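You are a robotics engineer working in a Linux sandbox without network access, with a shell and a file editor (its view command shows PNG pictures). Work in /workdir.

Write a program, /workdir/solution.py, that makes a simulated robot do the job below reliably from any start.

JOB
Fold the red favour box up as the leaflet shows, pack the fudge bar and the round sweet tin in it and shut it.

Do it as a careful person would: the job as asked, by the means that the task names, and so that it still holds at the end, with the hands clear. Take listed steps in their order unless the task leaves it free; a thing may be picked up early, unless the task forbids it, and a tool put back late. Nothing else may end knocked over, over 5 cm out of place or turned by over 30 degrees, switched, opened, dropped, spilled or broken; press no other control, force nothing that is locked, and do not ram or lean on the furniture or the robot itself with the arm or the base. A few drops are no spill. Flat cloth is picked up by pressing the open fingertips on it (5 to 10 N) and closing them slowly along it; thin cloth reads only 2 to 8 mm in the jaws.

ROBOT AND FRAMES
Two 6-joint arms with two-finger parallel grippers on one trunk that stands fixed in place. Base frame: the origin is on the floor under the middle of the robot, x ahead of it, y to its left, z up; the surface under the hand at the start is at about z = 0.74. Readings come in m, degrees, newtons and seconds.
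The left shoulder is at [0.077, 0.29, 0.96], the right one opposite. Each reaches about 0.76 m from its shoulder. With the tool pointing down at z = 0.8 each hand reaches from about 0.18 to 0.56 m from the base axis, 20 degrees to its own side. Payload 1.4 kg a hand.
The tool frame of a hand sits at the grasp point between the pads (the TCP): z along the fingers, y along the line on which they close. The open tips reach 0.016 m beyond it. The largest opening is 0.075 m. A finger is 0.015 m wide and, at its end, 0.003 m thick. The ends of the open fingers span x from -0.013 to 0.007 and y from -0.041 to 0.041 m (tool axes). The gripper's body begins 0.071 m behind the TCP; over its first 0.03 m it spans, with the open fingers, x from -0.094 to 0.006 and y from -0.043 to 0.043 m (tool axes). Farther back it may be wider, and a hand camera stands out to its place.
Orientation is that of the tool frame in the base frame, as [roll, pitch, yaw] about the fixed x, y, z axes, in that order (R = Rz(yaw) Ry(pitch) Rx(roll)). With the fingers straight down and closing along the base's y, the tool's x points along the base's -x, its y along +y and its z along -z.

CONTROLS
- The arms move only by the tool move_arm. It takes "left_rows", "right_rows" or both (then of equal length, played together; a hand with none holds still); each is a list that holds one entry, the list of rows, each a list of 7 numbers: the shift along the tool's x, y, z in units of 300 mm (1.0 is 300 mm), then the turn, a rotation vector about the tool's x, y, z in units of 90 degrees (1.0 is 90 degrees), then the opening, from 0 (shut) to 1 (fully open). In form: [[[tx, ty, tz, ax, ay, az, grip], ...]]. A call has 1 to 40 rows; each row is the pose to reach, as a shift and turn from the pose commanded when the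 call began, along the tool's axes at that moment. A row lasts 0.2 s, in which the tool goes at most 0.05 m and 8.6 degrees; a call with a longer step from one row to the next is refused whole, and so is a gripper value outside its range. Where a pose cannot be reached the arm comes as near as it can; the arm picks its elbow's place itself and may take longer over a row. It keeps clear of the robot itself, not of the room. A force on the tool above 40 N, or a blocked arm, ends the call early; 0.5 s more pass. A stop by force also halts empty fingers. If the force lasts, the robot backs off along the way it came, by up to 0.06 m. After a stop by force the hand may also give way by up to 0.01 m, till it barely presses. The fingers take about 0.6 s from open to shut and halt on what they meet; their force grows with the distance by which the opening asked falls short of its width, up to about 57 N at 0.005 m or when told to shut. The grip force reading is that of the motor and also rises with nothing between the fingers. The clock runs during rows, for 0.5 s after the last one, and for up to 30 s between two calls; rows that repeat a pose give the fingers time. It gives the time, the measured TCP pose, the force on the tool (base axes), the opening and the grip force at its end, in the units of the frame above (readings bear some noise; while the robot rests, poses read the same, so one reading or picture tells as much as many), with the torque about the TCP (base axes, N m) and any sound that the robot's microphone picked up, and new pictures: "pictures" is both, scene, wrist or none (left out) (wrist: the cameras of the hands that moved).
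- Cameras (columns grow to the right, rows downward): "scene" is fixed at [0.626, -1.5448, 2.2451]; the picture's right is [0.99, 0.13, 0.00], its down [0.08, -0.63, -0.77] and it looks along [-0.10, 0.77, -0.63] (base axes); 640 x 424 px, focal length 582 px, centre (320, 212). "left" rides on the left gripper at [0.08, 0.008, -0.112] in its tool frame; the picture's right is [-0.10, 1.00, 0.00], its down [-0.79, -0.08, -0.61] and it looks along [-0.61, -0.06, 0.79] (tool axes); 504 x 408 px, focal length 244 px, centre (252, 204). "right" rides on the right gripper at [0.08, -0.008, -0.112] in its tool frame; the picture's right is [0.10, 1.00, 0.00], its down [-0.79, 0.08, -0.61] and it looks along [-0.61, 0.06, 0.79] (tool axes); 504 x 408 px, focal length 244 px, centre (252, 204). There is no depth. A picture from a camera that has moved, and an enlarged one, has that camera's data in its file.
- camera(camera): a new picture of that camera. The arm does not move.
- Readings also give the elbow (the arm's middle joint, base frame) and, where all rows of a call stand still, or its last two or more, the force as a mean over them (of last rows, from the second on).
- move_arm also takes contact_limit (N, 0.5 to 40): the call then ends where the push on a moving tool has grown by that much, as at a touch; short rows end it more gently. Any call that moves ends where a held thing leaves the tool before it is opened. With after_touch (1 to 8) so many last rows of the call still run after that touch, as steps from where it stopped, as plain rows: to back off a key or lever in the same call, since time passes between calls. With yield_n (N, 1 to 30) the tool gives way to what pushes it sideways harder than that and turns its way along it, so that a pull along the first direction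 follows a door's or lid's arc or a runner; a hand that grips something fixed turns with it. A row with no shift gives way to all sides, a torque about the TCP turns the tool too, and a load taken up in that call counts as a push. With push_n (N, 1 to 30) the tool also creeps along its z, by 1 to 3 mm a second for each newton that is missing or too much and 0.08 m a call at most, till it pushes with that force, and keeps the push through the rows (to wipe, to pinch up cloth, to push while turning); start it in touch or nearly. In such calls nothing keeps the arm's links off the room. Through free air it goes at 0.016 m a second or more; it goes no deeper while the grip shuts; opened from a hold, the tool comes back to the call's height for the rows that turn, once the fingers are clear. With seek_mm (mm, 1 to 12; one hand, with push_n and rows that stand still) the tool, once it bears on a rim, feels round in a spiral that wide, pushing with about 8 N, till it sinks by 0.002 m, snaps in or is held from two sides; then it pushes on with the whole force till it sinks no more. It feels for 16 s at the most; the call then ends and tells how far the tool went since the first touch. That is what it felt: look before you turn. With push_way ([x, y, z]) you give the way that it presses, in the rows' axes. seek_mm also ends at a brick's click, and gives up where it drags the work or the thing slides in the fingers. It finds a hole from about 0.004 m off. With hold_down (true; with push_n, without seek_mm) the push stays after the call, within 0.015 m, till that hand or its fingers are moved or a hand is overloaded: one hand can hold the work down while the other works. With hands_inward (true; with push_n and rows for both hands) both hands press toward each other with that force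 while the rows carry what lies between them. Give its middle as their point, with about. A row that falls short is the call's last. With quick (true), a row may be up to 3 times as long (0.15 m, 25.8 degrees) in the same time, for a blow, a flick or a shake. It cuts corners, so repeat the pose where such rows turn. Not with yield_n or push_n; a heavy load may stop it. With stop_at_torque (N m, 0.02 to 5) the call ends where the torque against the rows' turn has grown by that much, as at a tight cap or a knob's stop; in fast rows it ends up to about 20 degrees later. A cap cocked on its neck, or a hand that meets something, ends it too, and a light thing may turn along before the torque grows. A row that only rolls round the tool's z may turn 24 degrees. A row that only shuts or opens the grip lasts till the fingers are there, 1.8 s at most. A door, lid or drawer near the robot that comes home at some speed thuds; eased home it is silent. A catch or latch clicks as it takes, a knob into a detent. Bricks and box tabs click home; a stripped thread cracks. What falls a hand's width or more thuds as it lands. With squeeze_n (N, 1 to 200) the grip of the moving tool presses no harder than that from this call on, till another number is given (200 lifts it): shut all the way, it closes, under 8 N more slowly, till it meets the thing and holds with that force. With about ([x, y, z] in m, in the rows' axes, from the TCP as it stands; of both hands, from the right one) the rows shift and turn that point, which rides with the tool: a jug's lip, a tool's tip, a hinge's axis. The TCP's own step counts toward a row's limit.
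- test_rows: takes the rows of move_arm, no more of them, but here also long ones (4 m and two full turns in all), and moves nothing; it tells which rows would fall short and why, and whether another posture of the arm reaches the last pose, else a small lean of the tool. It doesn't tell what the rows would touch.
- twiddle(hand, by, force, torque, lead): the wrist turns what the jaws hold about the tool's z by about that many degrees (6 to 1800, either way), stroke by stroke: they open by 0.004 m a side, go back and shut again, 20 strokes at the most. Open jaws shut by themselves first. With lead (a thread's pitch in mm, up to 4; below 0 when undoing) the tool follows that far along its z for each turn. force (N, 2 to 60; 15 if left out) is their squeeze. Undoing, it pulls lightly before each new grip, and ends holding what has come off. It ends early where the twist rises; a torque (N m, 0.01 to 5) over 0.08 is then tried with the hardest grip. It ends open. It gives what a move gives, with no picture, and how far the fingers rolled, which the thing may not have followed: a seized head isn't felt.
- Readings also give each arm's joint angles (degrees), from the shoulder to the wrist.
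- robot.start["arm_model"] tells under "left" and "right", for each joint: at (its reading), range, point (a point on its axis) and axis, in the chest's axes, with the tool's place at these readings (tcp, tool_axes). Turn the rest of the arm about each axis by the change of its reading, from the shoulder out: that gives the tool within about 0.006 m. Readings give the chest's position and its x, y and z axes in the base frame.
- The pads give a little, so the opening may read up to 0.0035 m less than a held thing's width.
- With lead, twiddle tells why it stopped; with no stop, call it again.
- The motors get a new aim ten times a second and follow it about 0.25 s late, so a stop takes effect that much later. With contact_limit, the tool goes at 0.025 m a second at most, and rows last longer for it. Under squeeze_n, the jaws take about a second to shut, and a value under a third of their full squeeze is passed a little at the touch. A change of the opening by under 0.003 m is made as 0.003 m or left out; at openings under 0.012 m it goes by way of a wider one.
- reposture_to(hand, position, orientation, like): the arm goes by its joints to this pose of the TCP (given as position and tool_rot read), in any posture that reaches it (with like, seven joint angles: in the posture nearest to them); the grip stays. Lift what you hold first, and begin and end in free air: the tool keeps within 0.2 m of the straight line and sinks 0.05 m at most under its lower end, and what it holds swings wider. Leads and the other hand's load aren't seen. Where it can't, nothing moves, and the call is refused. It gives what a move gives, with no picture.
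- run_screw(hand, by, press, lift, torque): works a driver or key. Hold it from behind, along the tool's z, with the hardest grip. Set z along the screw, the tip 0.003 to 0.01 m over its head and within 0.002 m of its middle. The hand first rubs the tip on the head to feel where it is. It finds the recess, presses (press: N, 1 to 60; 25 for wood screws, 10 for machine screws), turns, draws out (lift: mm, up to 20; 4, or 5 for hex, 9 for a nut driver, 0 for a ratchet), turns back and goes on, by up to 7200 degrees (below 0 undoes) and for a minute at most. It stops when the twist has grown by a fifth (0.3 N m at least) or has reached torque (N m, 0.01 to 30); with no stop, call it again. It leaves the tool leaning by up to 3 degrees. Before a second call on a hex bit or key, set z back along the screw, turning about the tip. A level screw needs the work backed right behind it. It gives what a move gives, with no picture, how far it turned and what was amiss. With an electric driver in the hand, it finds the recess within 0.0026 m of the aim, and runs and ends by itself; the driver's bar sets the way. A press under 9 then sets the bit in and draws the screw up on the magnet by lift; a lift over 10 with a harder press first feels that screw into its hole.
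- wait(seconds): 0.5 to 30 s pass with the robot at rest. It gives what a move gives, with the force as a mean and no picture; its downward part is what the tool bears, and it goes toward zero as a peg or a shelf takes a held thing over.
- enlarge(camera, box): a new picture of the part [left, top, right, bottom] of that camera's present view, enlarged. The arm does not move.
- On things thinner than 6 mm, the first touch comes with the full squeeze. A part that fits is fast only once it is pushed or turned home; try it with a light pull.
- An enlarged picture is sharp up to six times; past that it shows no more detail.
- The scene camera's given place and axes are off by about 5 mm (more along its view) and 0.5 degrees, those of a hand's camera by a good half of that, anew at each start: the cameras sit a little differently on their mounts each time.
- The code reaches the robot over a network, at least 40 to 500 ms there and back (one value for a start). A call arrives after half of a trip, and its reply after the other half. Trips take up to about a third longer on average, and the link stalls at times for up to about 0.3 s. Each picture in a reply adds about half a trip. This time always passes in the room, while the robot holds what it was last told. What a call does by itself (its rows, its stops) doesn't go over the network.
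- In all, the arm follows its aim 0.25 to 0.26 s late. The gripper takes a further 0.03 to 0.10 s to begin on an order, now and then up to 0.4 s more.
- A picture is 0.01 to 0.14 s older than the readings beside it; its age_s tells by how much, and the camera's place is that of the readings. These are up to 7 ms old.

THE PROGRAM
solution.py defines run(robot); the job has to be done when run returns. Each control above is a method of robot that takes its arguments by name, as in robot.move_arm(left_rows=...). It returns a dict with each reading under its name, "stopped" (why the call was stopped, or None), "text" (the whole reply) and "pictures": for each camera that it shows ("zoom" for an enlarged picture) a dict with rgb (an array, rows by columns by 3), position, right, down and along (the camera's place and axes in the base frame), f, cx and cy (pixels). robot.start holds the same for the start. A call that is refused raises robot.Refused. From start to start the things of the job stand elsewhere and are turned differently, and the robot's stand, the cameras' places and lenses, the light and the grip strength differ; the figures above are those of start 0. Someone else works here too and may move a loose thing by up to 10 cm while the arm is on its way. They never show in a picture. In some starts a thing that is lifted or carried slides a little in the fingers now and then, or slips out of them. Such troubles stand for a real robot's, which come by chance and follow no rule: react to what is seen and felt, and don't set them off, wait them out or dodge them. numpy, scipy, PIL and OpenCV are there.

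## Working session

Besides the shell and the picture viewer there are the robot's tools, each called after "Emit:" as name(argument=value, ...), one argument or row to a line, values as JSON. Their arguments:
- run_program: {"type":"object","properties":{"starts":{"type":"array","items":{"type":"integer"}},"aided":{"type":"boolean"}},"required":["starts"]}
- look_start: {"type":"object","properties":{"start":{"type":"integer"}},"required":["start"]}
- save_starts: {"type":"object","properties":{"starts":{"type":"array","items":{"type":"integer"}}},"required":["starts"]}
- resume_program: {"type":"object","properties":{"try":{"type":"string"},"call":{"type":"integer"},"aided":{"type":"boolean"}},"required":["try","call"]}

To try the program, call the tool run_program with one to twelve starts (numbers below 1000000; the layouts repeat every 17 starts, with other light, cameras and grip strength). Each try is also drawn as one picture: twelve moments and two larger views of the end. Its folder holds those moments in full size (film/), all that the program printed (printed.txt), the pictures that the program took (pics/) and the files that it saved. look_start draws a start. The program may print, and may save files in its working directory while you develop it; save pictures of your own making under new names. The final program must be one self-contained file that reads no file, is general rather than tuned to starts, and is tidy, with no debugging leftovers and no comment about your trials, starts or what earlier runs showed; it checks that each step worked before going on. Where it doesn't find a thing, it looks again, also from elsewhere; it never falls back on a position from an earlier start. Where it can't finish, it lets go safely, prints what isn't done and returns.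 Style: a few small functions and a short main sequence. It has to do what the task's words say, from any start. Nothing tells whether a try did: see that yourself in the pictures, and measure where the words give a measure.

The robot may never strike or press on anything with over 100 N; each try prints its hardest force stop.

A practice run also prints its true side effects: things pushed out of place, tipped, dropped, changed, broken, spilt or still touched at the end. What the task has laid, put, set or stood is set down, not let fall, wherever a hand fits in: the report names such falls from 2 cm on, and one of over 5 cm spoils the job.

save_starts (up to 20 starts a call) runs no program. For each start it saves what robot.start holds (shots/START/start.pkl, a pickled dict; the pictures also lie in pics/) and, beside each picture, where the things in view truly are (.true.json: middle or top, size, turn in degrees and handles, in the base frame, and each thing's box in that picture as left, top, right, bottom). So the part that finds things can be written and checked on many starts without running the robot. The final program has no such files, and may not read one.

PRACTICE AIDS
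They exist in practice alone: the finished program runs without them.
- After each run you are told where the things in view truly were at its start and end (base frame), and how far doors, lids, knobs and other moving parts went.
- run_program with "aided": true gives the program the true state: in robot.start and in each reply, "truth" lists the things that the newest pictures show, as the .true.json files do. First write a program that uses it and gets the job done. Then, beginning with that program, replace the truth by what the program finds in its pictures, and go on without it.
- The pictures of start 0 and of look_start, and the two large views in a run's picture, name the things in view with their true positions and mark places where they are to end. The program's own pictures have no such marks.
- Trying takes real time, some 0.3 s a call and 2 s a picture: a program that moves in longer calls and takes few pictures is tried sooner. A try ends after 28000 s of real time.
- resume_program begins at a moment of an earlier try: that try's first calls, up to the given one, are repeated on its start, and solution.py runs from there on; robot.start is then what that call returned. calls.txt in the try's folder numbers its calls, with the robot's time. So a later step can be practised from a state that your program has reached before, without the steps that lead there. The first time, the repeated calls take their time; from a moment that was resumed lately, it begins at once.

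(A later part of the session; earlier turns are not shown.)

```bash
cd /workdir/dev; cat > /tmp/e.py <<'EOF'
from ed import *
sub('h','-cos(50)','-cos(52)')
sub('h','pose(np.outer((-0.45, 0, 0.45), (length - width) * X))','pose(np.outer((-0.5, 0, 0.5), (length - width) * X) + 0.003 * Z)')
sub('h','(1, 15, 30)','(1, 20, 38)')
EOF
./py /tmp/e.py; cat > /tmp/t.py <<'EOF'
from kin import *
for place in ((.363,.187,-86),(.35,.05,-88),(.355,.12,-92)):
  for spot in product((-68,-76,-90,-99,-125),(-3,)):
    r=rig_at(12,place=place,fw=76,bw=28);put(r.right,joints_for('right',hand_at((.3,-.2,.98),-Z,X)),0)
    pin(r.left,[spot],r.panels({"front wall": range(68, 85, 4), "back wall": range(98, 123, 6), "lid": 9}));L=r.left
    o=[]
    for a in (60,80,100,110,122):
        P=r.panels({'back wall':a,'lid':9});g=card_gap(L,L.joints,0,P)+(BALL_RADIUS<.0095);i,j=np.unravel_index(g.argmin(),g.shape);o.append(f'{g.min()*1000:.0f}{abbr(list(P)[i])}')
    print(spot,att(r,L.tool),*o[2:],I([80-1000*LOG['pin.l','cost'][0]]),end=' ; ')
  print()
EOF
./py /tmp/t.py
```

```text
(-68, -3) -6 -4 7|7 -6 2 -2lfe -2lfe -5llw 680 ; (-76, -3) -7 -4 5|4 -9 -2 -2lfe -2lfe -7llw 669 ; (-90, -3) -7 -4 5|4 -9 -2 4lfe 4lfe 1llw 16 ; (-99, -3) -6 -4 7|6 -8 0 10lfe 10lfe 1llw 17 ; (-125, -3) -6 -4 7|6 -8 0 28lfe 28lfe 15llw 1 ; 
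(-68, -3) -7 -3 7|-7 6 -4 -6lfe -6lfe -6lfe 668 ; (-76, -3) -7 -5 5|6 -8 1 0lfe 0lfe -0lbe 45 ; (-90, -3) -7 -5 5|6 -8 1 3liw 3liw 3liw 45 ; (-99, -3) -6 -5 7|6 -8 0 7lfe 7lfe 0llw 19 ; (-125, -3) -7 -3 7|3 -9 -1 20lbe 20lbe 12llw 1 ; 
(-68, -3) -7 -5 5|5 -9 -2 -7lfe -7lfe -7lfe 686 ; (-76, -3) -7 -5 5|5 -9 -2 -4lfe -4lfe -4lfe 648 ; (-90, -3) -7 -5 5|5 -9 -2 2lfe 2lfe 2lfe 15 ; (-99, -3) -8 -3 5|4 -9 0 9lbe 7lbe 5lbe 13 ; (-125, -3) -5 -5 7|7 -7 0 19lfe 19lfe 16llw 1 ; 
```

```bash
cd /workdir/dev; cat > /tmp/e.py <<'EOF'
from ed import *
sub('g','product((-76, -99), (-3, 12))','[(-100, -8), (-100, 0), (-100, 10)]')
EOF
./py /tmp/e.py; ./py kin.py 1,2,4,13 all 2>&1 | tail -40 | cut -c1-120; grep -E "^! .*look" ../runs/066_start8/log.txt | head -0; sed -n '/MARK sl/,/MARK wl/p' ../runs/066_start8/log.txt | cut -c1-110
```

```text
back lift_floor.r lim: 1:-6
back fold_back_wall.r oth llw/L6: 1:3 2:3 4:3 13:3
p1 sweet fetched55: 1:-5
p1 set_down.r costh: 1:114
p2 fudge fetched55: 1:-5
p2  FAILED the fudge bar cannot be gripped where it lies: 2
p1 fudge fetched62: 13:-21
shut shut_lid.r oth l/L6: 13:-3
 113s
MARK sl 341 t=610 [358 173 -92] fw:90 bw:89
. 342 end_front r 56 -68 31 e 3 1 -4 F -3 2 8 w2.1/60 [357 173 -92 z1 t1] 
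. 343 carry r 56 -71 39 e 3 -2 -2 F -3 2 -2 w2.1/60 [362 143 -80] 
. 344 carry r 56 -73 34 e 3 -4 -2 F 0 0 1 w2.1/60 [361 143 -80 z2 t1] 
. 345 end_front r 56 -73 30 e 0 -1 -4 F -2 2 11 w2.1/60 [361 144 -80] 
! 348 look carry 0.71**  d 11 2 -1
. 349 end_front r 58 -77 30 e 0 0 -4 F -1 1 10 w2.1/60  
+ 353 look confirm 0.69**  d 4 1 0
. 354 twist l -130 63 138 e 0 -2 -1 F -1 -1 3 w1.9/60  l:1 
. 355 twist l -141 16 182 e 0 4 2 F 1 0 -2 w30.0/0 [363 143 -80] llw:46 
! 358 look twist 0.74  d 4 1 0 llw:46/46
+ 362 look confirm 0.74  d 4 1 0
. 363 sweep l -107 25 127 e -1 5 0 F 0 -2 0 w0.0/45  llw:87 
! 366 look sweep 0.69***  d 11 2 -1 llw:89/86
MARK wl 366 t=653 [363 143 -80] fw:90 bw:89 llw:86
```

```bash
cd /workdir/dev; ./py ov.py 066_start8:348 2>&1 | tail -3; ./py - <<'EOF'
from PIL import Image
m=Image.open('/workdir/pics/z.png');print(m.size);m.thumbnail((1500,600));m.save('/workdir/pics/z.png')
EOF
```

```text
066_start8:348 (129, 170) (22, 45) (24, 41) [-0.  -0.  -0.1] rwt:90/86 riw:90/94 lwt:90/93 liw:90/86 llw:2/-1
(1210, 326)
```

View /workdir/pics/z.png

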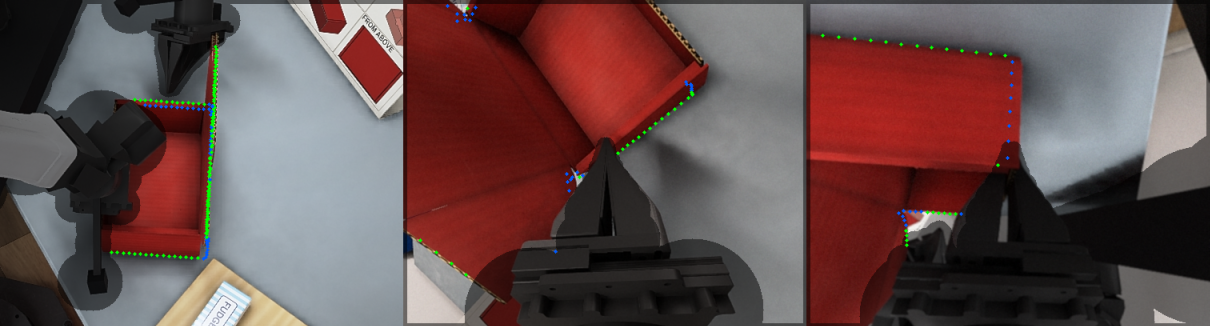

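```bash
cd /workdir/dev; cat vt.py | cut -c1-260; ./py - <<'EOF'
from ed import *
import re
s=open('/workdir/dev/src/b_vision.py').read();i=s.index('    def search');print(s[i:])
EOF
```

```text
"""vt.py run [first last]: replay saved looks, print the wrong ones"""
from ld import *
import sys,time
lo,hi=map(int,sys.argv[2:4]) if len(sys.argv)>2 else (46,9999);n=0;t0=time.time()
off=(lambda s:s['after'][:2]-s['T']['red favour box']['centre'][:2])(pickle.load(open(looks(sys.argv[1])[7],'rb')))
for p in looks(sys.argv[1]):
    k=int(p[-8:-4])
    if not lo<=k<=hi: continue
    n+=1;st,t,V=load(p,False)
    class R: tracker=t;trusted={'left','right','scene'}
    try: replay(p,R)
    except Failed: print(k,st['caller'],'LOST');continue
    s=t.state;T=st['T'];b=T['red favour box'];d=np.r_[(s[:2]-b['centre'][:2]-off)*1000,s[5]-b['yaw']]
    bad=[f"{''.join(w[0] for w in c.split())}:{s[slot(c)]:.0f}/{T[c]['now']:.0f}" for c in CREASES if c in T and T[c].get('n',0)>k-3 and abs(s[slot(c)]-T[c]['now'])>5 and c not in st['rig']['known']]
    if bad or (abs(d)>(4,4,2)).any(): print(k,st['caller'],d.round(),*bad)
print(n,'looks',round((time.time()-t0)/n,1),'s each')
    def search(self, views, state, index, spread, far):
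        """The state with these entries changed to what fits the pictures best; `spread` moves the rims about so `far`."""
        rims = []
        for view in views:
            poses = self.panels_seen(view, state)
            points, along = (part[view.due(poses)[0]][::2] for part in box_rims(poses)[:2])
            rims.append((view, apply(inv(poses["floor"]), points), along @ poses["floor"][:3, :3]))

        def scores(states, tolerance):
            return sum(view.support(apply(T, points), apply(T, along) - T[:, None, :3, 3], tolerance).sum(1)
                       for view, points, along in rims for T in [inv(self.camera(view, states)) @ floor_pose(states)])

        best, reach = state[None], far
        for tolerance in [t for t in (0.03, 0.015, 0.008) if t < far] + [0.004]:
            count = int(np.clip(24 * (reach / tolerance)**3, 400, 40000))
            states = best[np.arange(count) % len(best)]
            states[len(best):, index] += RANDOM.uniform(-1, 1, (count - len(best), 3)) * spread * reach / far
            merits = np.concatenate([scores(part, tolerance) for part in np.array_split(states, count // 400)])
            best, reach = states[np.argsort(-merits, kind="stable")[:8]], 0.8 * tolerance
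        return best[0]

    def scan(self, views, state, crease):
        """The state with this crease at the angle that fits the pictures best."""
        index = ANGLES.start + CREASES.index(crease)
        change = np.r_[0, np.arange(0, 125, 3) - state[index]]
        states = state + np.outer(change, np.eye(len(state))[index])
        score = -np.minimum((change / 8)**2, 5)
        for view in views:
            poses = self.panels_seen(view, states)
            score += (view.support(*box_rims(poses)[:2], 0.004) * view.due(poses)[0]).sum(1)
        return states[score.argmax()]

    def measure(self, view, state, reach):
        """The edges' offsets from where they are due, their slopes by the state, and the rim points due and found."""
        due, red_beyond = view.due(self.panels_seen(view, state))
        pixels, out = self.edges(view, state + 1e-5 * np.eye(len(state) + 1, len(state), -1))
        offset, seen = view.match(pixels[0], out[0], red_beyond, reach)
        seen[:len(due)] &= due
        slopes = ((pixels[1:, seen] - pixels[0, seen]) * out[0, seen]).sum(2).T / 1e-5
        return offset[seen], slopes, due[None], (seen & (abs(offset) < 2))[None, :len(due)]

    def fit(self, views, guess):
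        """The state near `guess` that fits the pictures."""
        state, prior = guess, inv(self.doubt)
        guess = np.r_[guess[:ANGLES.stop], self.state[ANGLES.stop:]]
        for reach in (14, 8, 4, 3, 3):
            offset, J, due, found = map(np.concatenate, zip(*(self.measure(view, state, reach) for view in views)))
            step = np.zeros(len(state))
            for _ in range(4):
                weight = 1 / (1 + (reach / 4)**2 + 3 * (offset - J @ step)**2)
                doubt = inv(prior + J.T * weight @ J)
                step = doubt @ (J.T @ (weight * offset) + prior @ (guess - state))
            state = state + step
        return Fit(state, doubt, due.sum(1), found.sum(1))
```

```bash
cd /workdir/dev; (./py vt.py 066_start8 190 600 > /tmp/a.txt &) ; sleep 4; cat > /tmp/e.py <<'EOF'
from ed import *
sub('b','''np.array_split(states, count // 400)])
''','''np.array_split(states, count // 400)])
            merits = merits - 3 * norm((states - state)[:, index] / spread, axis=1)
''')
sub('e','((0.015, 5, self.bent), (0.015, 5, free)','((0.006, 2, self.bent), (0.015, 5, free)')
sub('f','''            hold(arm)
            way = way_to''','''            hold(arm)
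            stand_by(arm.other)
            way = way_to''')
EOF
./py /tmp/e.py; ./py vt.py 066_start8 190 600; sleep 15; echo OLD; cat /tmp/a.txt
```

```text
348 carry [11.  2. -1.]
358 twist [ 4.  1. -0.]
366 sweep [ 7.  1. -1.]
457 pack [0. 0. 0.] rlw:121/81
59 looks 1.2 s each
OLD
348 carry [11.  2. -1.]
358 twist [ 4.  1. -0.]
366 sweep [ 7.  1. -1.] llw:92/86
457 pack [0. 0. 0.] rlw:122/81
59 looks 1.2 s each
```

```bash
cd /workdir/dev; cat > /tmp/e.py <<'EOF'
from ed import *
sub('f','''    normal, along = tool[:3, 1] * np.sign(tool[1, 1]), tool[0, 3] * X
''','''    normal, along = Y if rig.locked else tool[:3, 1] * np.sign(tool[1, 1]), tool[0, 3] * X
''')
sub('f','''    if "front wall" not in rig.known:
        rig.expect_box(hinge @ shift @ pose(-along) @ inv(hinge) @ rig.box)
        rig.tracker.state[slot("front wall")] = 90 + np.degrees(np.arcsin(normal[2]))
''','''    rig.expect_box(hinge @ shift @ pose(-along) @ inv(hinge) @ rig.box)
    rig.tracker.state[slot("front wall")] = 90 + np.degrees(np.arcsin(normal[2]))
''')
EOF
./py /tmp/e.py; cat > /tmp/t.py <<'EOF'
from kin import *
A=dict(fw=90,bw=90,row=90,low=90,rwt=90,lwt=90,riw=90,liw=90,rfe=90,lfe=90,rbe=90,lbe=90,llw=85,rlw=85,tf=50)
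for s in (2,13):
    r=rig_at(s,**A);r.expect_box(on_table(.39,.19,-88));r.expect_box(on_table(*free_place(r,*SHUT_ZONE)));stand_by(r.left);n='fudge bar';T=r.room.things[n];l,w,h=SIZES[n];print(s,r.tracker.state[SLIDE],I(apply(inv(r.box),T[:3,3])*1000))
    G=closing_along(Y);G=G[G[:,2,2]<-cos(54)]
    for skew in (38,45):
        g=tips_at((.008-h)*Z,G);ends=pose(np.outer((-0.5,0,0.5),(l-w)*X))[:,None]
        P=((T@spin(Z,(0,180)))[:,None]@((ends@spin(Z,(-skew,skew))).reshape(-1,1,4,4)@g).reshape(-1,4,4)).reshape(-1,4,4)
        C=np.array([r.right.strain(x)[1] for x in lowering(P,.055,JAWS)]);i=C.sum((0,1)).argmin()
        print(skew,f"{I(C[:,:,i].ravel())} tilt {np.degrees(np.arccos(-P[i,2,2])):.0f} q {I(joints_for('right',P[i]))}",i>=len(P)/2)
print(np.unique(np.degrees(np.arccos(-G[:,2,2])).round()*np.sign(G[:,2,0]))[-6:])
for s in (13,8,3,12,5):
  for seed in (0,1):
    r=rig_at(s,seed,**A);r.expect_box(on_table(.39,.19,-88));r.expect_box(on_table(*free_place(r,*SHUT_ZONE)));stand_by(r.left);stand_by(r.right)
    try: shut_lid(r)
    except Failed as e: print(e)
    print(s,I(r.tracker.state[SLIDE]*(1000,1000,1)),report(),[t[1][4:] for t in TRACE if 'brace' in t[0]][-1])
EOF
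./py /tmp/t.py
```

```text
2 [  0.4   0.1 -48.8] 233 111 26
38 16 0 0 6 10 539 tilt 49 q 34 80 34 24 28 28 True
45 0 15 0 0 1189 1 tilt 49 q 37 72 50 14 26 25 True
13 [  0.4   0.1 -49.4] 268 28 26
38 0 0 0 0 0 0 tilt 45 q 31 49 95 -8 13 13 False
45 0 0 0 0 0 0 tilt 45 q 29 49 96 -10 7 7 False
[43. 45. 47. 49. 51. 53.]
13 390 131 -49 shut_lid.r hard 0 L3:arm@36 15 101 /L6(-49 -8 -39)] -5 4 8|-6 5 -6 q -7 43 101 29 36 80
13 393 127 -49 shut_lid.r hard 0 L3:arm@37 14 101 /L6(-49 -8 -39)] -5 4 8|-6 5 -6 q -8 44 100 28 38 80
8 372 138 -51  /L6(-49 -8 -39)] -5 4 8|-6 5 -6 q -7 41 105 29 36 82
8 375 135 -48 shut_lid.r hard 2 L3:arm@37 14 102 /L6(-49 -8 -39)] -5 4 8|-6 5 -6 q -7 40 107 27 38 74
3 411 132 -49 shut_lid.r card -3 fw/L6(-55 -10 -47) /L6(-49 -8 -39)] -4 2 9|-9 3 -4 q -10 44 97 30 22 57
3 370 133 -49  /L6(-49 -8 -39)] -3 5 8|-4 7 -6 q -8 48 93 50 35 107
12 413 130 -48  /L6(-49 -8 -39)] -4 2 9|-9 3 -4 q -10 44 98 29 22 55
12 399 127 -49  /L6(-49 -8 -39)] -5 4 8|-6 5 -6 q -8 45 98 32 36 76
5 373 134 -49 shut_lid.r hard 1 L3:arm@35 15 101 /L6(-49 -8 -39)] -5 4 8|-6 5 -6 q -7 41 107 27 36 80
5 366 133 -50 shut_lid.r hard -1 L3:arm@36 14 102; shut_lid.l hard 0 L2:arm@39 26 104 /L6(-49 -8 -39)] -5 4 8|-6 5 -6 q -8 40 108 29 36 82
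```

```bash
cd /workdir/dev; cat > /tmp/t.py <<'EOF'
from kin import *
A=dict(fw=90,bw=90,row=90,low=90,rwt=90,lwt=90,riw=90,liw=90,rfe=90,lfe=90,rbe=90,lbe=90,llw=85,rlw=85,tf=50)
for seed in range(5):
    r=rig_at(2,seed,**A);r.expect_box(on_table(.39,.19,-88));r.expect_box(on_table(*free_place(r,*SHUT_ZONE)));stand_by(r.left);n='fudge bar';T=r.room.things[n];l,w,h=SIZES[n];print(I(r.tracker.state[SLIDE]*(1000,1000,1)),end=': ')
    r.room.things['sweet tin']=r.box
    G=closing_along(Y);G=G[G[:,2,2]<-cos(52)]
    for skew in (32,38,44):
        g=tips_at((.008-h)*Z,G);ends=pose(np.outer((-0.5,0,0.5),(l-w)*X))[:,None]
        P=((T@spin(Z,(0,180)))[:,None]@((ends@spin(Z,(-skew,skew))).reshape(-1,1,4,4)@g).reshape(-1,4,4)).reshape(-1,4,4)
        C=np.array([r.right.strain(x)[1] for x in lowering(P,.055,JAWS)]);i=C.sum((0,1)).argmin()
        print(skew,f"[{I(C[:,:,i].sum(0))}] {np.degrees(np.arccos(-P[i,2,2])):.0f}",end='; ')
    print()
EOF
./py /tmp/t.py
```

```text
396 130 -49: 32 [46 1647 8] 51; 38 [23 10 539] 49; 44 [8 1185 0] 45; 
382 131 -49: 32 [44 1908 8] 51; 38 [22 0 539] 49; 44 [0 979 1] 49; 
390 131 -49: 32 [47 1565 8] 51; 38 [23 3 539] 49; 44 [0 1211 1] 49; 
393 127 -49: 32 [46 1671 8] 51; 38 [23 12 539] 49; 44 [0 1229 1] 49; 
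382 131 -50: 32 [45 1901 8] 51; 38 [23 0 539] 49; 44 [0 996 1] 49; 
```

```bash
cd /workdir/dev; cat > /tmp/e.py <<'EOF'
from ed import *
fn('h','''def places_at_hand(arm):
    """Poses for the load on the nearest bare spot of the table that is in easy reach and clear of the box's last place."""
    room, spots = arm.rig.room, PLAN[::2, ::2].reshape(-1, 3)
    free = np.min([room.gap(spots), room.to_edge[cell_of(spots)], 0.66 - reach_to(arm, spots), spots[:, 0] - 0.2,
                   norm((spots - np.mean(SHUT_ZONE[:2], 0))[:, :2], axis=1) - 0.13], 0)
    spot = spots[(norm(spots - arm.tool[:3, 3], axis=1) - 10 * free.clip(max=0.08)).argmin()]
    return pose(spot + SIZES[arm.load] * Z) @ spin(Z, range(0, 360, 15))
''')
sub('h','''def places_in_box(''','''def reach_to(arm, places):
    return norm((places - FOOT[arm.hand])[..., :2], axis=-1)


def places_in_box(''')
sub('h','norm(rig.room.things[good][:3, 3] - FOOT[arm.hand])','reach_to(arm, rig.room.things[good][:3, 3])')
sub('h','''def pack(arm):''','''def bring_to_hand(arm, name):
    """Fetch a thing from the edge of the arm's reach while the box is not yet in the way."""
    if reach_to(arm, arm.rig.room.things[name][:3, 3]) > 0.645:
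        if not arm.load:
            locate(arm.rig, name)
            pick_up(arm, name)
        set_down(arm, places_at_hand(arm))


def pack(arm):''')
sub('h','''             (carry, right, SHUT_ZONE),''','''             (bring_to_hand, right, "fudge bar"), (carry, right, SHUT_ZONE),''')
for f in ('kin.py','exp.py'):
    s=open(f).read();open(f,'w').write(s.replace("toD=(carry","get=(bring_to_hand,R,'fudge bar'),toD=(carry"))
EOF
./py /tmp/e.py; ./py kin.py 1,2 all 2>&1 | tail -40 | cut -c1-120; python3 go.py real 0 sur-end set="RETRY=1;ONCE=('shut',)"
```

```text
back lift_floor.r lim: 1:-6
back fold_back_wall.r oth llw/L6: 1:3 2:3
get fudge fetched56: 1:-5
p2 sweet fetched56: 1:-5
p2 set_down.r costh: 1:114
get  FAILED the fudge bar cannot be gripped where it lies: 2
 61s
```

```bash
cd /workdir/dev; cat > /tmp/t.py <<'EOF'
from kin import *
A=dict(fw=90,bw=90,row=90,low=90,rwt=90,lwt=90,riw=90,liw=90,rfe=90,lfe=90,rbe=90,lbe=90,llw=85,rlw=85,tf=50)
for seed in range(3):
    r=rig_at(2,seed,**A);r.expect_box(on_table(.37,.15,-76));r.expect_box(on_table(*free_place(r,*TUCK_ZONE)));hold(r.left);n='fudge bar';T=r.room.things[n];l,w,h=SIZES[n];print(I(r.tracker.state[SLIDE]*(1000,1000,1)),I(T[:3,3]*1000),end=': ')
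    if seed==2: r.expect_box(on_table(.3,.4,-88))
    G=closing_along(Y);G=G[G[:,2,2]<-cos(52)]
    for skew in (38,44):
        g=tips_at((.008-h)*Z,G);ends=pose(np.outer((-0.5,0,0.5),(l-w)*X))[:,None]
        P=((T@spin(Z,(0,180)))[:,None]@((ends@spin(Z,(-skew,skew))).reshape(-1,1,4,4)@g).reshape(-1,4,4)).reshape(-1,4,4)
        C=np.array([r.right.strain(x)[1] for x in lowering(P,.055,JAWS)])
        for i in C.sum((0,1)).argsort()[:2]:
            q=joints_for('right',P[i]);g=card_gap(r.right,r.right.solve(P[i]),JAWS,r.panels());a,b=np.unravel_index(g.argmin(),g.shape)
            print(skew,f"[{I(C[:,:,i].sum(0))}] {np.degrees(np.arccos(-P[i,2,2])):.0f} {g.min()*1000:.0f}{abbr(list(r.panels())[a])}/L{BALL_LINK[b]}",end='; ')
    print()
EOF
./py /tmp/t.py
```

```text
389 180 -86 633 28 768: 38 [8 9 539] 49 5row/L6; 38 [23 0 539] 49 27row/L6; 44 [3 10 0] 47 4row/L6; 44 [0 13 1] 49 4row/L6; 
393 178 -86 633 28 768: 38 [22 0 539] 49 23row/L6; 38 [7 22 539] 49 2row/L6; 44 [2 17 0] 47 1row/L6; 44 [0 23 1] 49 1row/L6; 
398 177 -86 633 28 768: 38 [3 0 1] 49 194rwt/L6; 38 [1 0 8] 51 194rwt/L6; 44 [0 0 1] 49 199rwt/L6; 44 [3 0 0] 47 199rwt/L6; 
```

```bash
cd /workdir/dev; cat > /tmp/e.py <<'EOF'
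from ed import *
sub('g','SHUT_ZONE = ','ASIDE_ZONE = (0.33, 0.2, -91), (0.35, 0.22, -80)\nSHUT_ZONE = ')
sub('h','''        if not arm.load:
            locate(arm.rig, name)
''','''        if not arm.load:
            carry(arm.other, ASIDE_ZONE)
            locate(arm.rig, name)
''')
sub('h','reach while the box is not yet in the way','reach, with the box out of the way')
sub('h','(1, 20, 38)','(1, 20, 38, 43)')
EOF
./py /tmp/e.py; ./py kin.py 1,2 all 2>&1 | tail -40 | cut -c1-120; python3 go.py real 0 sur-end set="RETRY=1;ONCE=('shut',)"
```

```text
back lift_floor.r lim: 1:-6
back fold_back_wall.r oth llw/L6: 1:3 2:3
get fudge fetched56: 1:-5
p1 fudge fetched65: 1:-18
p2 sweet fetched56: 1:-5
p2 set_down.r costh: 1:114
get fudge fetched60: 2:-19
get set_down.r costh: 2:114
shut shut_lid.r oth bw/L6: 2:-3
shut brace.l costh: 2:267
 63s
```

Emit:
run_program(
  starts=[12,14,3,1,2],
  aided=true,
)

```text
start 12: the program ran to its end; ended at 888 s after 493 calls; force stops 0; side effects: none; picture: runs/067_start12/film.png
truly, at the start (base frame, m): red favour box middle [0.444, 0.228, 0.741], turned -76.0 degrees; fudge bar middle [0.495, -0.188, 0.758], turned 148.0 degrees; red favour box inside top [0.447, 0.229, 0.743], turned -76.0 degrees; round sweet tin middle [0.434, -0.274, 0.759], turned 144.0 degrees; shredded paper tuft middle [0.378, -0.616, 0.983], turned -60.0 degrees; left small pail handle middle [0.397, -0.658, 0.929], turned to -0.0 degrees (shut 0.0, open 266.0); small tin pail middle [0.362, -0.678, 0.925], turned -60.0 degrees; red favour box front wall middle [0.348, 0.204, 0.741], turned to 0.0 degrees (shut 90.0, open 0.0); shredded paper tuft middle [0.424, -0.695, 0.983], turned -60.0 degrees; red favour box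 right front ear middle [0.381, 0.073, 0.741], turned to -0.0 degrees (shut 90.0, open 0.0); red favour box left front ear middle [0.316, 0.335, 0.741], turned to -0.0 degrees (shut 90.0, open 0.0); red favour box right outer wall middle [0.477, 0.091, 0.741], turned to 0.0 degrees (shut 90.0, open 0.0); water jug middle [-0.02, -0.57, 0.865], turned 90.0 degrees; red favour box right wall top middle [0.486, 0.056, 0.741], turned to 0.0 degrees (shut 90.0, open 0.0); red favour box left outer wall middle [0.41, 0.365, 0.741], turned to 0.0 degrees (shut 90.0, open 0.0); sweets parts board middle [0.466, -0.229, 0.744], turned 144.0 degrees
truly, at the end (base frame, m): red favour box middle [0.413, 0.137, 0.741], turned -50.0 degrees; red favour box left wall top middle [0.345, 0.218, 0.806], turned to 92.4 degrees (shut 90.0, open 0.0); red favour box left outer wall middle [0.343, 0.22, 0.774], turned to 89.6 degrees (shut 90.0, open 0.0); red favour box left lid wing middle [0.35, 0.211, 0.78], turned to 89.1 degrees (shut 90.0, open 0.0); red favour box left inner wall middle [0.348, 0.215, 0.774], turned to 87.0 degrees (shut 90.0, open 0.0); red favour box lid middle [0.414, 0.137, 0.804], turned to 90.9 degrees (shut 90.0, open 0.0); sweets parts board middle [0.466, -0.229, 0.744], turned 144.0 degrees; red favour box back wall middle [0.464, 0.18, 0.774], turned to 91.2 degrees (shut 90.0, open 0.0); red favour box right wall top middle [0.481, 0.057, 0.806], turned to 92.3 degrees (shut 90.0, open 0.0); red favour box front wall middle [0.362, 0.094, 0.774], turned to 89.2 degrees (shut 90.0, open 0.0); red favour box tuck flap middle [0.365, 0.096, 0.773], turned to 88.8 degrees (shut 90.0, open 0.0); red favour box right lid wing middle [0.476, 0.063, 0.78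], turned to 89.1 degrees (shut 90.0, open 0.0); red favour box right outer wall middle [0.484, 0.054, 0.774], turned to 89.6 degrees (shut 90.0, open 0.0); red favour box right inner wall middle [0.479, 0.06, 0.774], turned to 87.0 degrees (shut 90.0, open 0.0)
truly, parts that move: left small pail handle turns from 0 (shut) to 266 (open) degrees: -0 at the start, -0 to -0 on the way, -0 at the end; red favour box front wall turns from 90 (shut) to 0 (open) degrees: 0 at the start, 0 to 134.7 on the way, 89.2 at the end; red favour box right front ear turns from 90 (shut) to 0 (open) degrees: -0 at the start, -0.8 to 90 on the way, 89.6 at the end; red favour box left front ear turns from 90 (shut) to 0 (open) degrees: -0 at the start, -0.8 to 90 on the way, 89.6 at the end; red favour box right outer wall turns from 90 (shut) to 0 (open) degrees: 0 at the start, -0.1 to 90.4 on the way, 89.6 at the end; red favour box right wall top turns from 90 (shut) to 0 (open) degrees: 0 at the start, -0.1 to 98.2 on the way, 92.3 at the end; red favour box left outer wall turns from 90 (shut) to 0 (open) degrees: 0 at the start, 0 to 90.4 on the way, 89.6 at the end; red favour box left inner wall turns from 90 (shut) to 0 (open) degrees: 0 at the start, 0 to 107.9 on the way, 87 at the end

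start 14: the program ran to its end; ended at 1083 s after 544 calls; force stops 0; side effects: none; picture: runs/067_start14/film.png
truly, at the start (base frame, m): red favour box middle [0.358, 0.186, 0.741], turned -72.0 degrees; fudge bar middle [0.646, -0.065, 0.758], turned -151.0 degrees; red favour box inside top [0.362, 0.187, 0.743], turned -72.0 degrees; round sweet tin middle [0.691, -0.16, 0.759], turned -155.0 degrees; red favour box front wall middle [0.264, 0.155, 0.741], turned to 0.0 degrees (shut 90.0, open 0.0); red favour box left outer wall middle [0.314, 0.32, 0.741], turned to 0.0 degrees (shut 90.0, open 0.0); red favour box left front ear middle [0.223, 0.284, 0.741], turned to -0.0 degrees (shut 90.0, open 0.0); red favour box back wall middle [0.452, 0.216, 0.741], turned to -0.0 degrees (shut 90.0, open 0.0); red favour box left wall top middle [0.303, 0.354, 0.741], turned to 0.0 degrees (shut 90.0, open 0.0); red favour box left back ear middle [0.409, 0.344, 0.741], turned to 0.0 degrees (shut 90.0, open 0.0); red favour box left inner wall middle [0.292, 0.387, 0.741], turned to 0.0 degrees (shut 90.0, open 0.0); red favour box right outer wall middle [0.402, 0.052, 0.741], turned to 0.0 degrees (shut 90.0, open 0.0); red favour box right front ear middle [0.307, 0.027, 0.741], turned to -0.0 degrees (shut 90.0, open 0.0); red favour box right back ear middle [0.493, 0.088, 0.741], turned to 0.0 degrees (shut 90.0, open 0.0); red favour box right wall top middle [0.413, 0.017, 0.741], turned to 0.0 degrees (shut 90.0, open 0.0); red favour box lid middle [0.545, 0.247, 0.741], turned to 0.0 degrees (shut 90.0, open 0.0)
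truly, at the end (base frame, m): red favour box middle [0.38, 0.128, 0.741], turned -50.0 degrees; fudge bar middle [0.355, 0.154, 0.752], turned -140.0 degrees; red favour box inside top [0.383, 0.131, 0.743], turned -50.0 degrees; round sweet tin middle [0.691, -0.16, 0.759], turned -155.0 degrees; red favour box left lid wing middle [0.35, 0.233, 0.873], turned to 85.4 degrees (shut 90.0, open 0.0); red favour box tuck flap middle [0.416, 0.158, 0.955], turned to 50.2 degrees (shut 90.0, open 0.0); red favour box left wall top middle [0.312, 0.209, 0.806], turned to 92.7 degrees (shut 90.0, open 0.0); red favour box lid middle [0.432, 0.172, 0.871], turned to -0.1 degrees (shut 90.0, open 0.0); red favour box left front ear middle [0.284, 0.186, 0.773], turned to 89.6 degrees (shut 90.0, open 0.0); red favour box left outer wall middle [0.31, 0.212, 0.774], turned to 89.6 degrees (shut 90.0, open 0.0); red favour box left inner wall middle [0.315, 0.206, 0.774], turned to 86.7 degrees (shut 90.0, open 0.0); red favour box left back ear middle [0.341, 0.233, 0.773], turned to 89.6 degrees (shut 90.0, open 0.0); red favour box front wall middle [0.329, 0.086, 0.774], turned to 89.8 degrees (shut 90.0, open 0.0); red favour box back wall middle [0.431, 0.171, 0.774], turned to 89.3 degrees (shut 90.0, open 0.0); red favour box right lid wing middle [0.477, 0.081, 0.873], turned to 85.3 degrees (shut 90.0, open 0.0); red favour box right wall top middle [0.447, 0.048, 0.807], turned to 86.1 degrees (shut 90.0, open 0.0)
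truly, parts that move: red favour box front wall turns from 90 (shut) to 0 (open) degrees: 0 at the start, 0 to 135.3 on the way, 89.8 at the end; red favour box left outer wall turns from 90 (shut) to 0 (open) degrees: 0 at the start, 0 to 90.4 on the way, 89.6 at the end; red favour box left front ear turns from 90 (shut) to 0 (open) degrees: -0 at the start, -1.4 to 90 on the way, 89.6 at the end; red favour box back wall turns from 90 (shut) to 0 (open) degrees: -0 at the start, -0.1 to 122.7 on the way, 89.3 at the end; red favour box left wall top turns from 90 (shut) to 0 (open) degrees: 0 at the start, 0 to 98.3 on the way, 92.7 at the end; red favour box left back ear turns from 90 (shut) to 0 (open) degrees: 0 at the start, 0 to 90 on the way, 89.6 at the end; red favour box left inner wall turns from 90 (shut) to 0 (open) degrees: 0 at the start, 0 to 103.1 on the way, 86.7 at the end; red favour box right outer wall turns from 90 (shut) to 0 (open) degrees: 0 at the start, -0.1 to 90.4 on the way, 89.6 at the end

start 3: the program ran to its end; ended at 879 s after 503 calls; force stops 0; side effects: none; picture: runs/067_start3/film.png
truly, at the start (base frame, m): red favour box middle [0.285, -0.061, 0.741], turned -72.0 degrees; fudge bar middle [0.325, -0.537, 0.758], turned -53.0 degrees; red favour box inside top [0.289, -0.059, 0.743], turned -72.0 degrees; round sweet tin middle [0.414, -0.48, 0.759], turned -57.0 degrees; red favour box left outer wall middle [0.242, 0.074, 0.741], turned to 0.0 degrees (shut 90.0, open 0.0); red favour box front wall middle [0.191, -0.091, 0.741], turned to 0.0 degrees (shut 90.0, open 0.0); sweets parts board middle [0.367, -0.51, 0.744], turned -57.0 degrees; red favour box back wall middle [0.379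, -0.03, 0.741], turned to -0.0 degrees (shut 90.0, open 0.0); red favour box left wall top middle [0.231, 0.108, 0.741], turned to 0.0 degrees (shut 90.0, open 0.0); red favour box left front ear middle [0.151, 0.038, 0.741], turned to -0.0 degrees (shut 90.0, open 0.0); red favour box left back ear middle [0.336, 0.098, 0.741], turned to 0.0 degrees (shut 90.0, open 0.0); red favour box left inner wall middle [0.22, 0.141, 0.741], turned to 0.0 degrees (shut 90.0, open 0.0); red favour box right inner wall middle [0.35, -0.262, 0.741], turned to 0.0 degrees (shut 90.0, open 0.0); red favour box right outer wall middle [0.329, -0.195, 0.741], turned to 0.0 degrees (shut 90.0, open 0.0); red favour box lid middle [0.472, 0.0, 0.741], turned to 0.0 degrees (shut 90.0, open 0.0); red favour box right wall top middle [0.34, -0.229, 0.741], turned to 0.0 degrees (shut 90.0, open 0.0)
truly, at the end (base frame, m): red favour box middle [0.386, 0.128, 0.741], turned -49.0 degrees; fudge bar middle [0.363, 0.154, 0.752], turned 42.0 degrees; red favour box inside top [0.389, 0.13, 0.743], turned -49.0 degrees; round sweet tin middle [0.374, 0.168, 0.772], turned 65.0 degrees; red favour box left lid wing middle [0.352, 0.233, 0.873], turned to 79.7 degrees (shut 90.0, open 0.0); red favour box tuck flap middle [0.42, 0.158, 0.955], turned to 50.2 degrees (shut 90.0, open 0.0); red favour box front wall middle [0.336, 0.084, 0.774], turned to 90.1 degrees (shut 90.0, open 0.0); red favour box left wall top middle [0.317, 0.207, 0.806], turned to 92.5 degrees (shut 90.0, open 0.0); red favour box lid middle [0.437, 0.172, 0.871], turned to 0.3 degrees (shut 90.0, open 0.0); red favour box left inner wall middle [0.319, 0.204, 0.774], turned to 86.9 degrees (shut 90.0, open 0.0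); red favour box right lid wing middle [0.485, 0.08, 0.873], turned to 80.7 degrees (shut 90.0, open 0.0); red favour box left outer wall middle [0.314, 0.209, 0.774], turned to 89.6 degrees (shut 90.0, open 0.0); red favour box right wall top middle [0.455, 0.048, 0.806], turned to 92.2 degrees (shut 90.0, open 0.0); red favour box right front ear middle [0.427, 0.024, 0.773], turned to 89.6 degrees (shut 90.0, open 0.0); red favour box right inner wall middle [0.452, 0.051, 0.774], turned to 87.2 degrees (shut 90.0, open 0.0); red favour box right outer wall middle [0.457, 0.046, 0.774], turned to 89.6 degrees (shut 90.0, open 0.0)
truly, parts that move: red favour box left outer wall turns from 90 (shut) to 0 (open) degrees: 0 at the start, 0 to 90.4 on the way, 89.6 at the end; red favour box front wall turns from 90 (shut) to 0 (open) degrees: 0 at the start, 0 to 134.5 on the way, 90.1 at the end; red favour box back wall turns from 90 (shut) to 0 (open) degrees: -0 at the start, -0.1 to 121.7 on the way, 89.4 at the end; red favour box left wall top turns from 90 (shut) to 0 (open) degrees: 0 at the start, -0.1 to 98.4 on the way, 92.5 at the end; red favour box left front ear turns from 90 (shut) to 0 (open) degrees: -0 at the start, -0.6 to 90 on the way, 89.6 at the end; red favour box left back ear turns from 90 (shut) to 0 (open) degrees: 0 at the start, 0 to 90 on the way, 89.6 at the end; red favour box left inner wall turns from 90 (shut) to 0 (open) degrees: 0 at the start, -0.1 to 110 on the way, 86.9 at the end; red favour box right inner wall turns from 90 (shut) to 0 (open) degrees: 0 at the start, -0.1 to 110.8 on the way, 87.2 at the end

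start 1: the program ran to its end; ended at 1091 s after 594 calls; force stops 2, the hardest at 43 N; side effects: none; picture: runs/067_start1/film.png
truly, at the start (base frame, m): red favour box middle [0.318, 0.222, 0.741], turned -29.0 degrees; fudge bar middle [0.715, -0.003, 0.758], turned 43.0 degrees; red favour box inside top [0.32, 0.226, 0.743], turned -29.0 degrees; round sweet tin middle [0.649, 0.078, 0.759], turned 39.0 degrees; red favour box back wall middle [0.367, 0.309, 0.741], turned to -0.0 degrees (shut 90.0, open 0.0); red favour box front wall middle [0.27, 0.136, 0.741], turned to 0.0 degrees (shut 90.0, open 0.0); red favour box left outer wall middle [0.195, 0.292, 0.741], turned to 0.0 degrees (shut 90.0, open 0.0); red favour box left back ear middle [0.249, 0.374, 0.741], turned to 0.0 degrees (shut 90.0, open 0.0); red favour box left wall top middle [0.164, 0.309, 0.741], turned to 0.0 degrees (shut 90.0, open 0.0); red favour box right outer wall middle [0.441, 0.153, 0.741], turned to 0.0 degrees (shut 90.0, open 0.0); red favour box left front ear middle [0.153, 0.203, 0.741], turned to -0.0 degrees (shut 90.0, open 0.0); red favour box right back ear middle [0.484, 0.242, 0.741], turned to 0.0 degrees (shut 90.0, open 0.0); red favour box lid middle [0.415, 0.394, 0.741], turned to -0.0 degrees (shut 90.0, open 0.0); red favour box right front ear middle [0.388, 0.071, 0.741], turned to -0.0 degrees (shut 90.0, open 0.0); red favour box left inner wall middle [0.133, 0.326, 0.741], turned to 0.0 degrees (shut 90.0, open 0.0); red favour box right wall top middle [0.472, 0.136, 0.741], turned to 0.0 degrees (shut 90.0, open 0.0)
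truly, at the end (base frame, m): red favour box left wall top middle [0.31, 0.21, 0.806], turned to 92.0 degrees (shut 90.0, open 0.0); red favour box left lid wing middle [0.315, 0.203, 0.78], turned to 89.1 degrees (shut 90.0, open 0.0); red favour box left outer wall middle [0.308, 0.212, 0.774], turned to 89.6 degrees (shut 90.0, open 0.0); red favour box left inner wall middle [0.313, 0.207, 0.774], turned to 87.3 degrees (shut 90.0, open 0.0); red favour box lid middle [0.379, 0.13, 0.804], turned to 90.9 degrees (shut 90.0, open 0.0); red favour box back wall middle [0.429, 0.173, 0.774], turned to 91.2 degrees (shut 90.0, open 0.0); red favour box right wall top middle [0.448, 0.05, 0.806], turned to 91.9 degrees (shut 90.0, open 0.0); red favour box front wall middle [0.329, 0.086, 0.774], turned to 89.2 degrees (shut 90.0, open 0.0); red favour box right lid wing middle [0.443, 0.056, 0.78], turned to 89.1 degrees (shut 90.0, open 0.0); red favour box tuck flap middle [0.331, 0.088, 0.773], turned to 88.8 degrees (shut 90.0, open 0.0); red favour box right outer wall middle [0.45, 0.048, 0.774], turned to 89.6 degrees (shut 90.0, open 0.0); red favour box right inner wall middle [0.446, 0.053, 0.774], turned to 87.4 degrees (shut 90.0, open 0.0)
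truly, parts that move: red favour box back wall turns from 90 (shut) to 0 (open) degrees: -0 at the start, -0.1 to 121.9 on the way, 91.2 at the end; red favour box front wall turns from 90 (shut) to 0 (open) degrees: 0 at the start, 0 to 137.3 on the way, 89.2 at the end; red favour box left outer wall turns from 90 (shut) to 0 (open) degrees: 0 at the start, 0 to 90.4 on the way, 89.6 at the end; red favour box left back ear turns from 90 (shut) to 0 (open) degrees: 0 at the start, 0 to 90 on the way, 89.6 at the end; red favour box left wall top turns from 90 (shut) to 0 (open) degrees: 0 at the start, -0.1 to 94.1 on the way, 92 at the end; red favour box right outer wall turns from 90 (shut) to 0 (open) degrees: 0 at the start, -0.1 to 90.4 on the way, 89.6 at the end; red favour box left front ear turns from 90 (shut) to 0 (open) degrees: -0 at the start, -3.8 to 90 on the way, 89.6 at the end; red favour box right back ear turns from 90 (shut) to 0 (open) degrees: 0 at the start, 0 to 90 on the way, 89.6 at the end

start 2: the program ran to its end; ended at 696 s after 364 calls; force stops 3, the hardest at 44 N; side effects: none; picture: runs/067_start2/film.png
truly, at the start (base frame, m): red favour box middle [0.269, 0.249, 0.741], turned -28.0 degrees; fudge bar middle [0.633, 0.028, 0.758], turned 137.0 degrees; red favour box inside top [0.271, 0.252, 0.743], turned -28.0 degrees; round sweet tin middle [0.556, -0.043, 0.759], turned 133.0 degrees; red favour box back wall middle [0.316, 0.336, 0.741], turned to -0.0 degrees (shut 90.0, open 0.0); red favour box lid middle [0.363, 0.421, 0.741], turned to 0.0 degrees (shut 90.0, open 0.0); red favour box right back ear middle [0.434, 0.27, 0.741], turned to 0.0 degrees (shut 90.0, open 0.0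); red favour box left back ear middle [0.197, 0.399, 0.741], turned to 0.0 degrees (shut 90.0, open 0.0); red favour box right lid wing middle [0.47, 0.365, 0.741], turned to 0.0 degrees (shut 90.0, open 0.0); red favour box left lid wing middle [0.257, 0.48, 0.741], turned to 0.0 degrees (shut 90.0, open 0.0); red favour box right outer wall middle [0.393, 0.181, 0.741], turned to 0.0 degrees (shut 90.0, open 0.0); red favour box left outer wall middle [0.145, 0.316, 0.741], turned to 0.0 degrees (shut 90.0, open 0.0); red favour box tuck flap middle [0.407, 0.504, 0.741], turned to -0.0 degrees (shut 90.0, open 0.0); red favour box right wall top middle [0.424, 0.164, 0.741], turned to 0.0 degrees (shut 90.0, open 0.0); red favour box front wall middle [0.222, 0.162, 0.741], turned to 0.0 degrees (shut 90.0, open 0.0); red favour box left wall top middle [0.113, 0.333, 0.741], turned to 0.0 degrees (shut 90.0, open 0.0)
truly, at the end (base frame, m): red favour box middle [0.373, 0.169, 0.741], turned -85.0 degrees; fudge bar middle [0.635, 0.025, 0.758], turned 136.0 degrees; red favour box inside top [0.377, 0.17, 0.743], turned -85.0 degrees; round sweet tin middle [0.557, -0.045, 0.759], turned 132.0 degrees; red favour box right wall top middle [0.383, 0.065, 0.806], turned to 94.2 degrees (shut 90.0, open 0.0); red favour box right inner wall middle [0.383, 0.068, 0.774], turned to 85.2 degrees (shut 90.0, open 0.0); red favour box right outer wall middle [0.383, 0.061, 0.774], turned to 89.6 degrees (shut 90.0, open 0.0); red favour box right lid wing middle [0.451, 0.055, 0.873], turned to -1.2 degrees (shut 90.0, open 0.0); red favour box front wall middle [0.308, 0.163, 0.774], turned to 91.1 degrees (shut 90.0, open 0.0); red favour box lid middle [0.439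, 0.175, 0.871], turned to -0.9 degrees (shut 90.0, open 0.0); red favour box back wall middle [0.439, 0.175, 0.774], turned to 90.8 degrees (shut 90.0, open 0.0); red favour box tuck flap middle [0.439, 0.175, 0.965], turned to 0.2 degrees (shut 90.0, open 0.0); red favour box left lid wing middle [0.428, 0.296, 0.873], turned to -1.5 degrees (shut 90.0, open 0.0); red favour box left front ear middle [0.327, 0.277, 0.772], turned to 77.4 degrees (shut 90.0, open 0.0); red favour box left back ear middle [0.402, 0.291, 0.772], turned to 63.8 degrees (shut 90.0, open 0.0); red favour box left inner wall middle [0.354, 0.381, 0.743], turned to 0.6 degrees (shut 90.0, open 0.0)
truly, parts that move: red favour box back wall turns from 90 (shut) to 0 (open) degrees: -0 at the start, -0.1 to 123.2 on the way, 90.8 at the end; red favour box lid turns from 90 (shut) to 0 (open) degrees: 0 at the start, -2.2 to 7.9 on the way, -0.9 at the end; red favour box right back ear turns from 90 (shut) to 0 (open) degrees: 0 at the start, 0 to 142.5 on the way, 89.6 at the end; red favour box left back ear turns from 90 (shut) to 0 (open) degrees: 0 at the start, 0 to 85.7 on the way, 63.8 at the end; red favour box right lid wing turns from 90 (shut) to 0 (open) degrees: 0 at the start, -1.3 to 0.8 on the way, -1.2 at the end; red favour box left lid wing turns from 90 (shut) to 0 (open) degrees: 0 at the start, -2.3 to 0.2 on the way, -1.5 at the end; red favour box right outer wall turns from 90 (shut) to 0 (open) degrees: 0 at the start, -0.1 to 90.4 on the way, 89.6 at the end; red favour box left outer wall turns from 90 (shut) to 0 (open) degrees: 0 at the start, -1 to 5.2 on the way, 0.5 at the end
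```

```bash
cd /workdir/dev; cat > brief <<'EOF'
#!/bin/bash
# brief RUN : one compact line per start
for d in /workdir/runs/$1*; do echo -n "== ${d##*_}: "; grep -E "^(MARK|Trying|!NOTE.*(N|blocked|thud)|! <|! .*LOST|Traceback|.*Error)" $d/log.txt | grep -v -E "heard: click|left the tool" | sed -E 's/^MARK (\w+) ([0-9]+).*/\1\2/; s/Trying again: (the )?(.*)\./[\2]/; s/!NOTE //; s/stopped in row//; s/<run_path>.Failed/FAILED/; s/ hand//; s/ +/ /g' | cut -c1-60 | uniq -c | sed -E 's/^ +1 //; s/^ +([0-9]+) /\1x/' | tr '\n' ' '; echo; done
EOF
chmod +x brief; ./brief 067
```

```text
== start1: sur46 front123 135 4 (right): at 40 N  [right was stopped on its way] back194 ears241 sr301 330 3 (left): at 43 N  sl338 wl364 wr400 tuck410 get438 toD456 p1487 [sweet tin is not in the] p2560 shut590 end594 
== start12: sur45 front114 back157 ears203 sr261 sl299 wl325 wr369 tuck379 get379 toD397 p1428 p2458 shut489 end493 
== start14: sur45 front116 back159 [box has moved] ears247 sr304 sl342 wl377 wr421 tuck431 get431 toD449 [fudge bar is not in the] [fudge bar cannot be gripped where it lies] [fudge bar is not to be seen] ! FAILED: the fudge bar is not to be seen 
== start2: sur46 front124 back175 ears222 264 2 (right): at 40 N  [right was stopped on its way] 302 3 (right): at 40 N  [tabs of the right inner wall have not clicked home] 345 3 (right): at 44 N  [box has moved] ! FAILED: the tabs of the right inner wall have not clicked  
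== start3: sur45 front106 back157 ears212 sr264 sl310 wl336 wr372 tuck382 get382 toD400 [fudge bar has moved] [sweet tin cannot be gripped where it lies] [fudge bar is not to be seen] ! FAILED: the fudge bar is not to be seen 
```

```bash
cd /workdir/runs; for s in 14 3; do echo "== $s"; sed -n '/MARK toD/,$p' 067_start$s/log.txt | grep -v -E "look|ear_hands|let_go|MARK" | sed -E 's/ e [-0-9 ]+F/ F/; s/^[.+] //' | cut -c1-60 | paste -sd'|' | cut -c1-2300; done; echo == 1;  sed -n '/MARK p1/,/MARK p2/p' 067_start1/log.txt | grep -E "sight|set_down|Try" | sed -E 's/ e [-0-9 ]+F.*//; s/^[.+] //' | cut -c1-60 | paste -sd'|'
```

```text
== 14
! 456 sight fudge 0.89 MISSED|458 sight fudge 1.12 d 2 3 1 1|460 sight fudge 0.99 d -1 0 1 1|461 pick_up r 316 74 38 F 0 -1 1 w75.0/0  |463 pick_up r 317 75 12 F 0 0 1 w75.0/0  |465 p_lightly r 319 79 14 F 0 2 0 w63.1/0  |466 p_lightly r 319 79 13 F -2 -4 0 w43.7/8  |467 p_lightly r 319 79 14 F 1 -1 0 w43.9/5  |468 pick_up r 317 77 50 F 0 0 -3 w43.9/6  |!NOTE 469 stopped in row 11 (right hand): the held thing lef|Trying again: the fudge bar is not in the hand.|482 sight fudge 1.28 d -1 2 1 0|484 sight fudge 1.02 d -1 3 1 2|485 pick_up r 340 2 37 F 0 0 1 w75.0/0  |487 pick_up r 339 2 11 F 0 -2 1 w75.0/0  |489 p_lightly r 343 7 15 F 0 -1 1 w57.0/0  |490 p_lightly r 343 7 15 F 0 -1 2 w43.9/10  |491 p_lightly r 343 7 14 F -1 0 2 w44.1/6  |492 pick_up r 341 4 51 F 0 0 -1 w44.1/6  |497 set_down r -33 -5 18 F 0 0 1 w44.1/5  |499 set_down r -35 0 6 F 1 -4 6 w44.1/5  |500 set_down r -37 3 91 F 0 1 -2 w58.0/0  |! 502 sight fudge 0.76 MISSED|! 504 sight fudge 0.81 MISSED|506 sight fudge 0.97 d -200 80 -2 48|Trying again: the fudge bar cannot be gripped where it lies.|! 519 sight fudge 0.70 MISSED|! 521 sight fudge 0.64 MISSED|! 523 sight fudge 0.70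 MISSED|! 525 sight fudge 0.83 MISSED|Trying again: the fudge bar is not to be seen.|! 538 sight fudge 0.72 MISSED|! 540 sight fudge 0.68 MISSED|! 542 sight fudge 0.69 MISSED|! 544 sight fudge 0.83 MISSED|! <run_path>.Failed: the fudge bar is not to be seen|544  l -204 67 239 F 1 1 0 w75.0/0  |544  r -135 -32 197 F 2 -5 -1 w74.9/0  
== 3
407 sight fudge 1.48 d -1 -2 1 -1|409 sight fudge 1.22 d -2 0 1 -1|410 pick_up r 455 -482 36 F 0 0 1 w74.9/0  |412 pick_up r 456 -480 11 F 1 0 2 w74.9/0  |414 p_lightly r 463 -480 14 F -2 1 0 w63.0/0  |415 p_lightly r 462 -481 13 F 1 0 0 w48.2/0  |416 p_lightly r 462 -481 13 F 0 0 -1 w43.9/6  |417 p_lightly r 462 -481 13 F 0 -1 0 w43.9/6  |418 pick_up r 461 -480 54 F 0 0 -4 w43.9/7  |424 set_down r -36 -5 16 F 0 0 -1 w43.9/6  |426 set_down r -36 -2 4 F 2 -4 5 w43.9/6  |427 set_down r -36 5 92 F 0 1 -1 w57.8/0  |429 sight fudge 1.07 d -81 -74 -2 88|? plan plan_grip r 0:j25 1:j25c17|431 sight fudge 0.96 d -58 -123 -2 48|Trying again: the fudge bar has moved.|444 sight sweet 2.69 d 0 -3 0|446 sight sweet 2.45 d 0 -2 0|447 pick_up r 476 -377 36 F 0 0 1 w74.9/0  |449 pick_up r 475 -378 12 F 1 0 2 w74.9/0  |451 p_lightly r 482 -376 14 F 0 1 1 w58.7/0  |452 p_lightly r 482 -376 14 F -2 0 1 w52.1/12  |453 p_lightly r 482 -376 14 F -2 -1 0 w52.1/12  |454 pick_up r 480 -377 54 F 0 0 -3 w52.1/12  |460 set_down r -38 3 24 F 0 -1 6 w52.1/12  |462 set_down r -40 19 21 F 2 -3 14 w52.1/12  |463 set_down r -36 5 93 F 0 0 -2 w66.3/0  |465 sight sweet 2.35 d 26 29 -22|Trying again: the sweet tin cannot be gripped where it lies.|! 478 sight fudge 0.77 MISSED|! 480 sight fudge 0.74 MISSED|! 482 sight fudge 0.73 MISSED|! 484 sight fudge 0.86 MISSED|Trying again: the fudge bar is not to be seen.|! 497 sight fudge 0.74 MISSED|! 499 sight fudge 0.75 MISSED|! 501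 sight fudge 0.72 MISSED|! 503 sight fudge 0.89 MISSED|! <run_path>.Failed: the fudge bar is not to be seen|503  l -208 64 239 F -1 1 0 w74.9/0  |503  r -33 -127 198 F 2 -3 -1 w74.9/0  
== 1
493 sight sweet 2.27 d 1 2 0|495 sight sweet 2.16 d 1 -1 0|? plan set_down r 1:h51|508 set_down r 258 17 22|510 set_down r 258 19 6|511 set_down r 261 26 92|513 sight sweet 2.60 d 3 2 0|515 sight sweet 2.30 d 2 1 0|Trying again: the sweet tin is not in the hand.|536 sight sweet 2.62 d 0 1 0|538 sight sweet 2.37 d 1 1 0|551 set_down r 37 -3 17|553 set_down r 36 0 7|554 set_down r 36 5 92|! 556 sight sweet 1.88 MISSED|! 558 sight sweet 1.80 MISSED|560 sight sweet 2.01 d 1 2 -3
```

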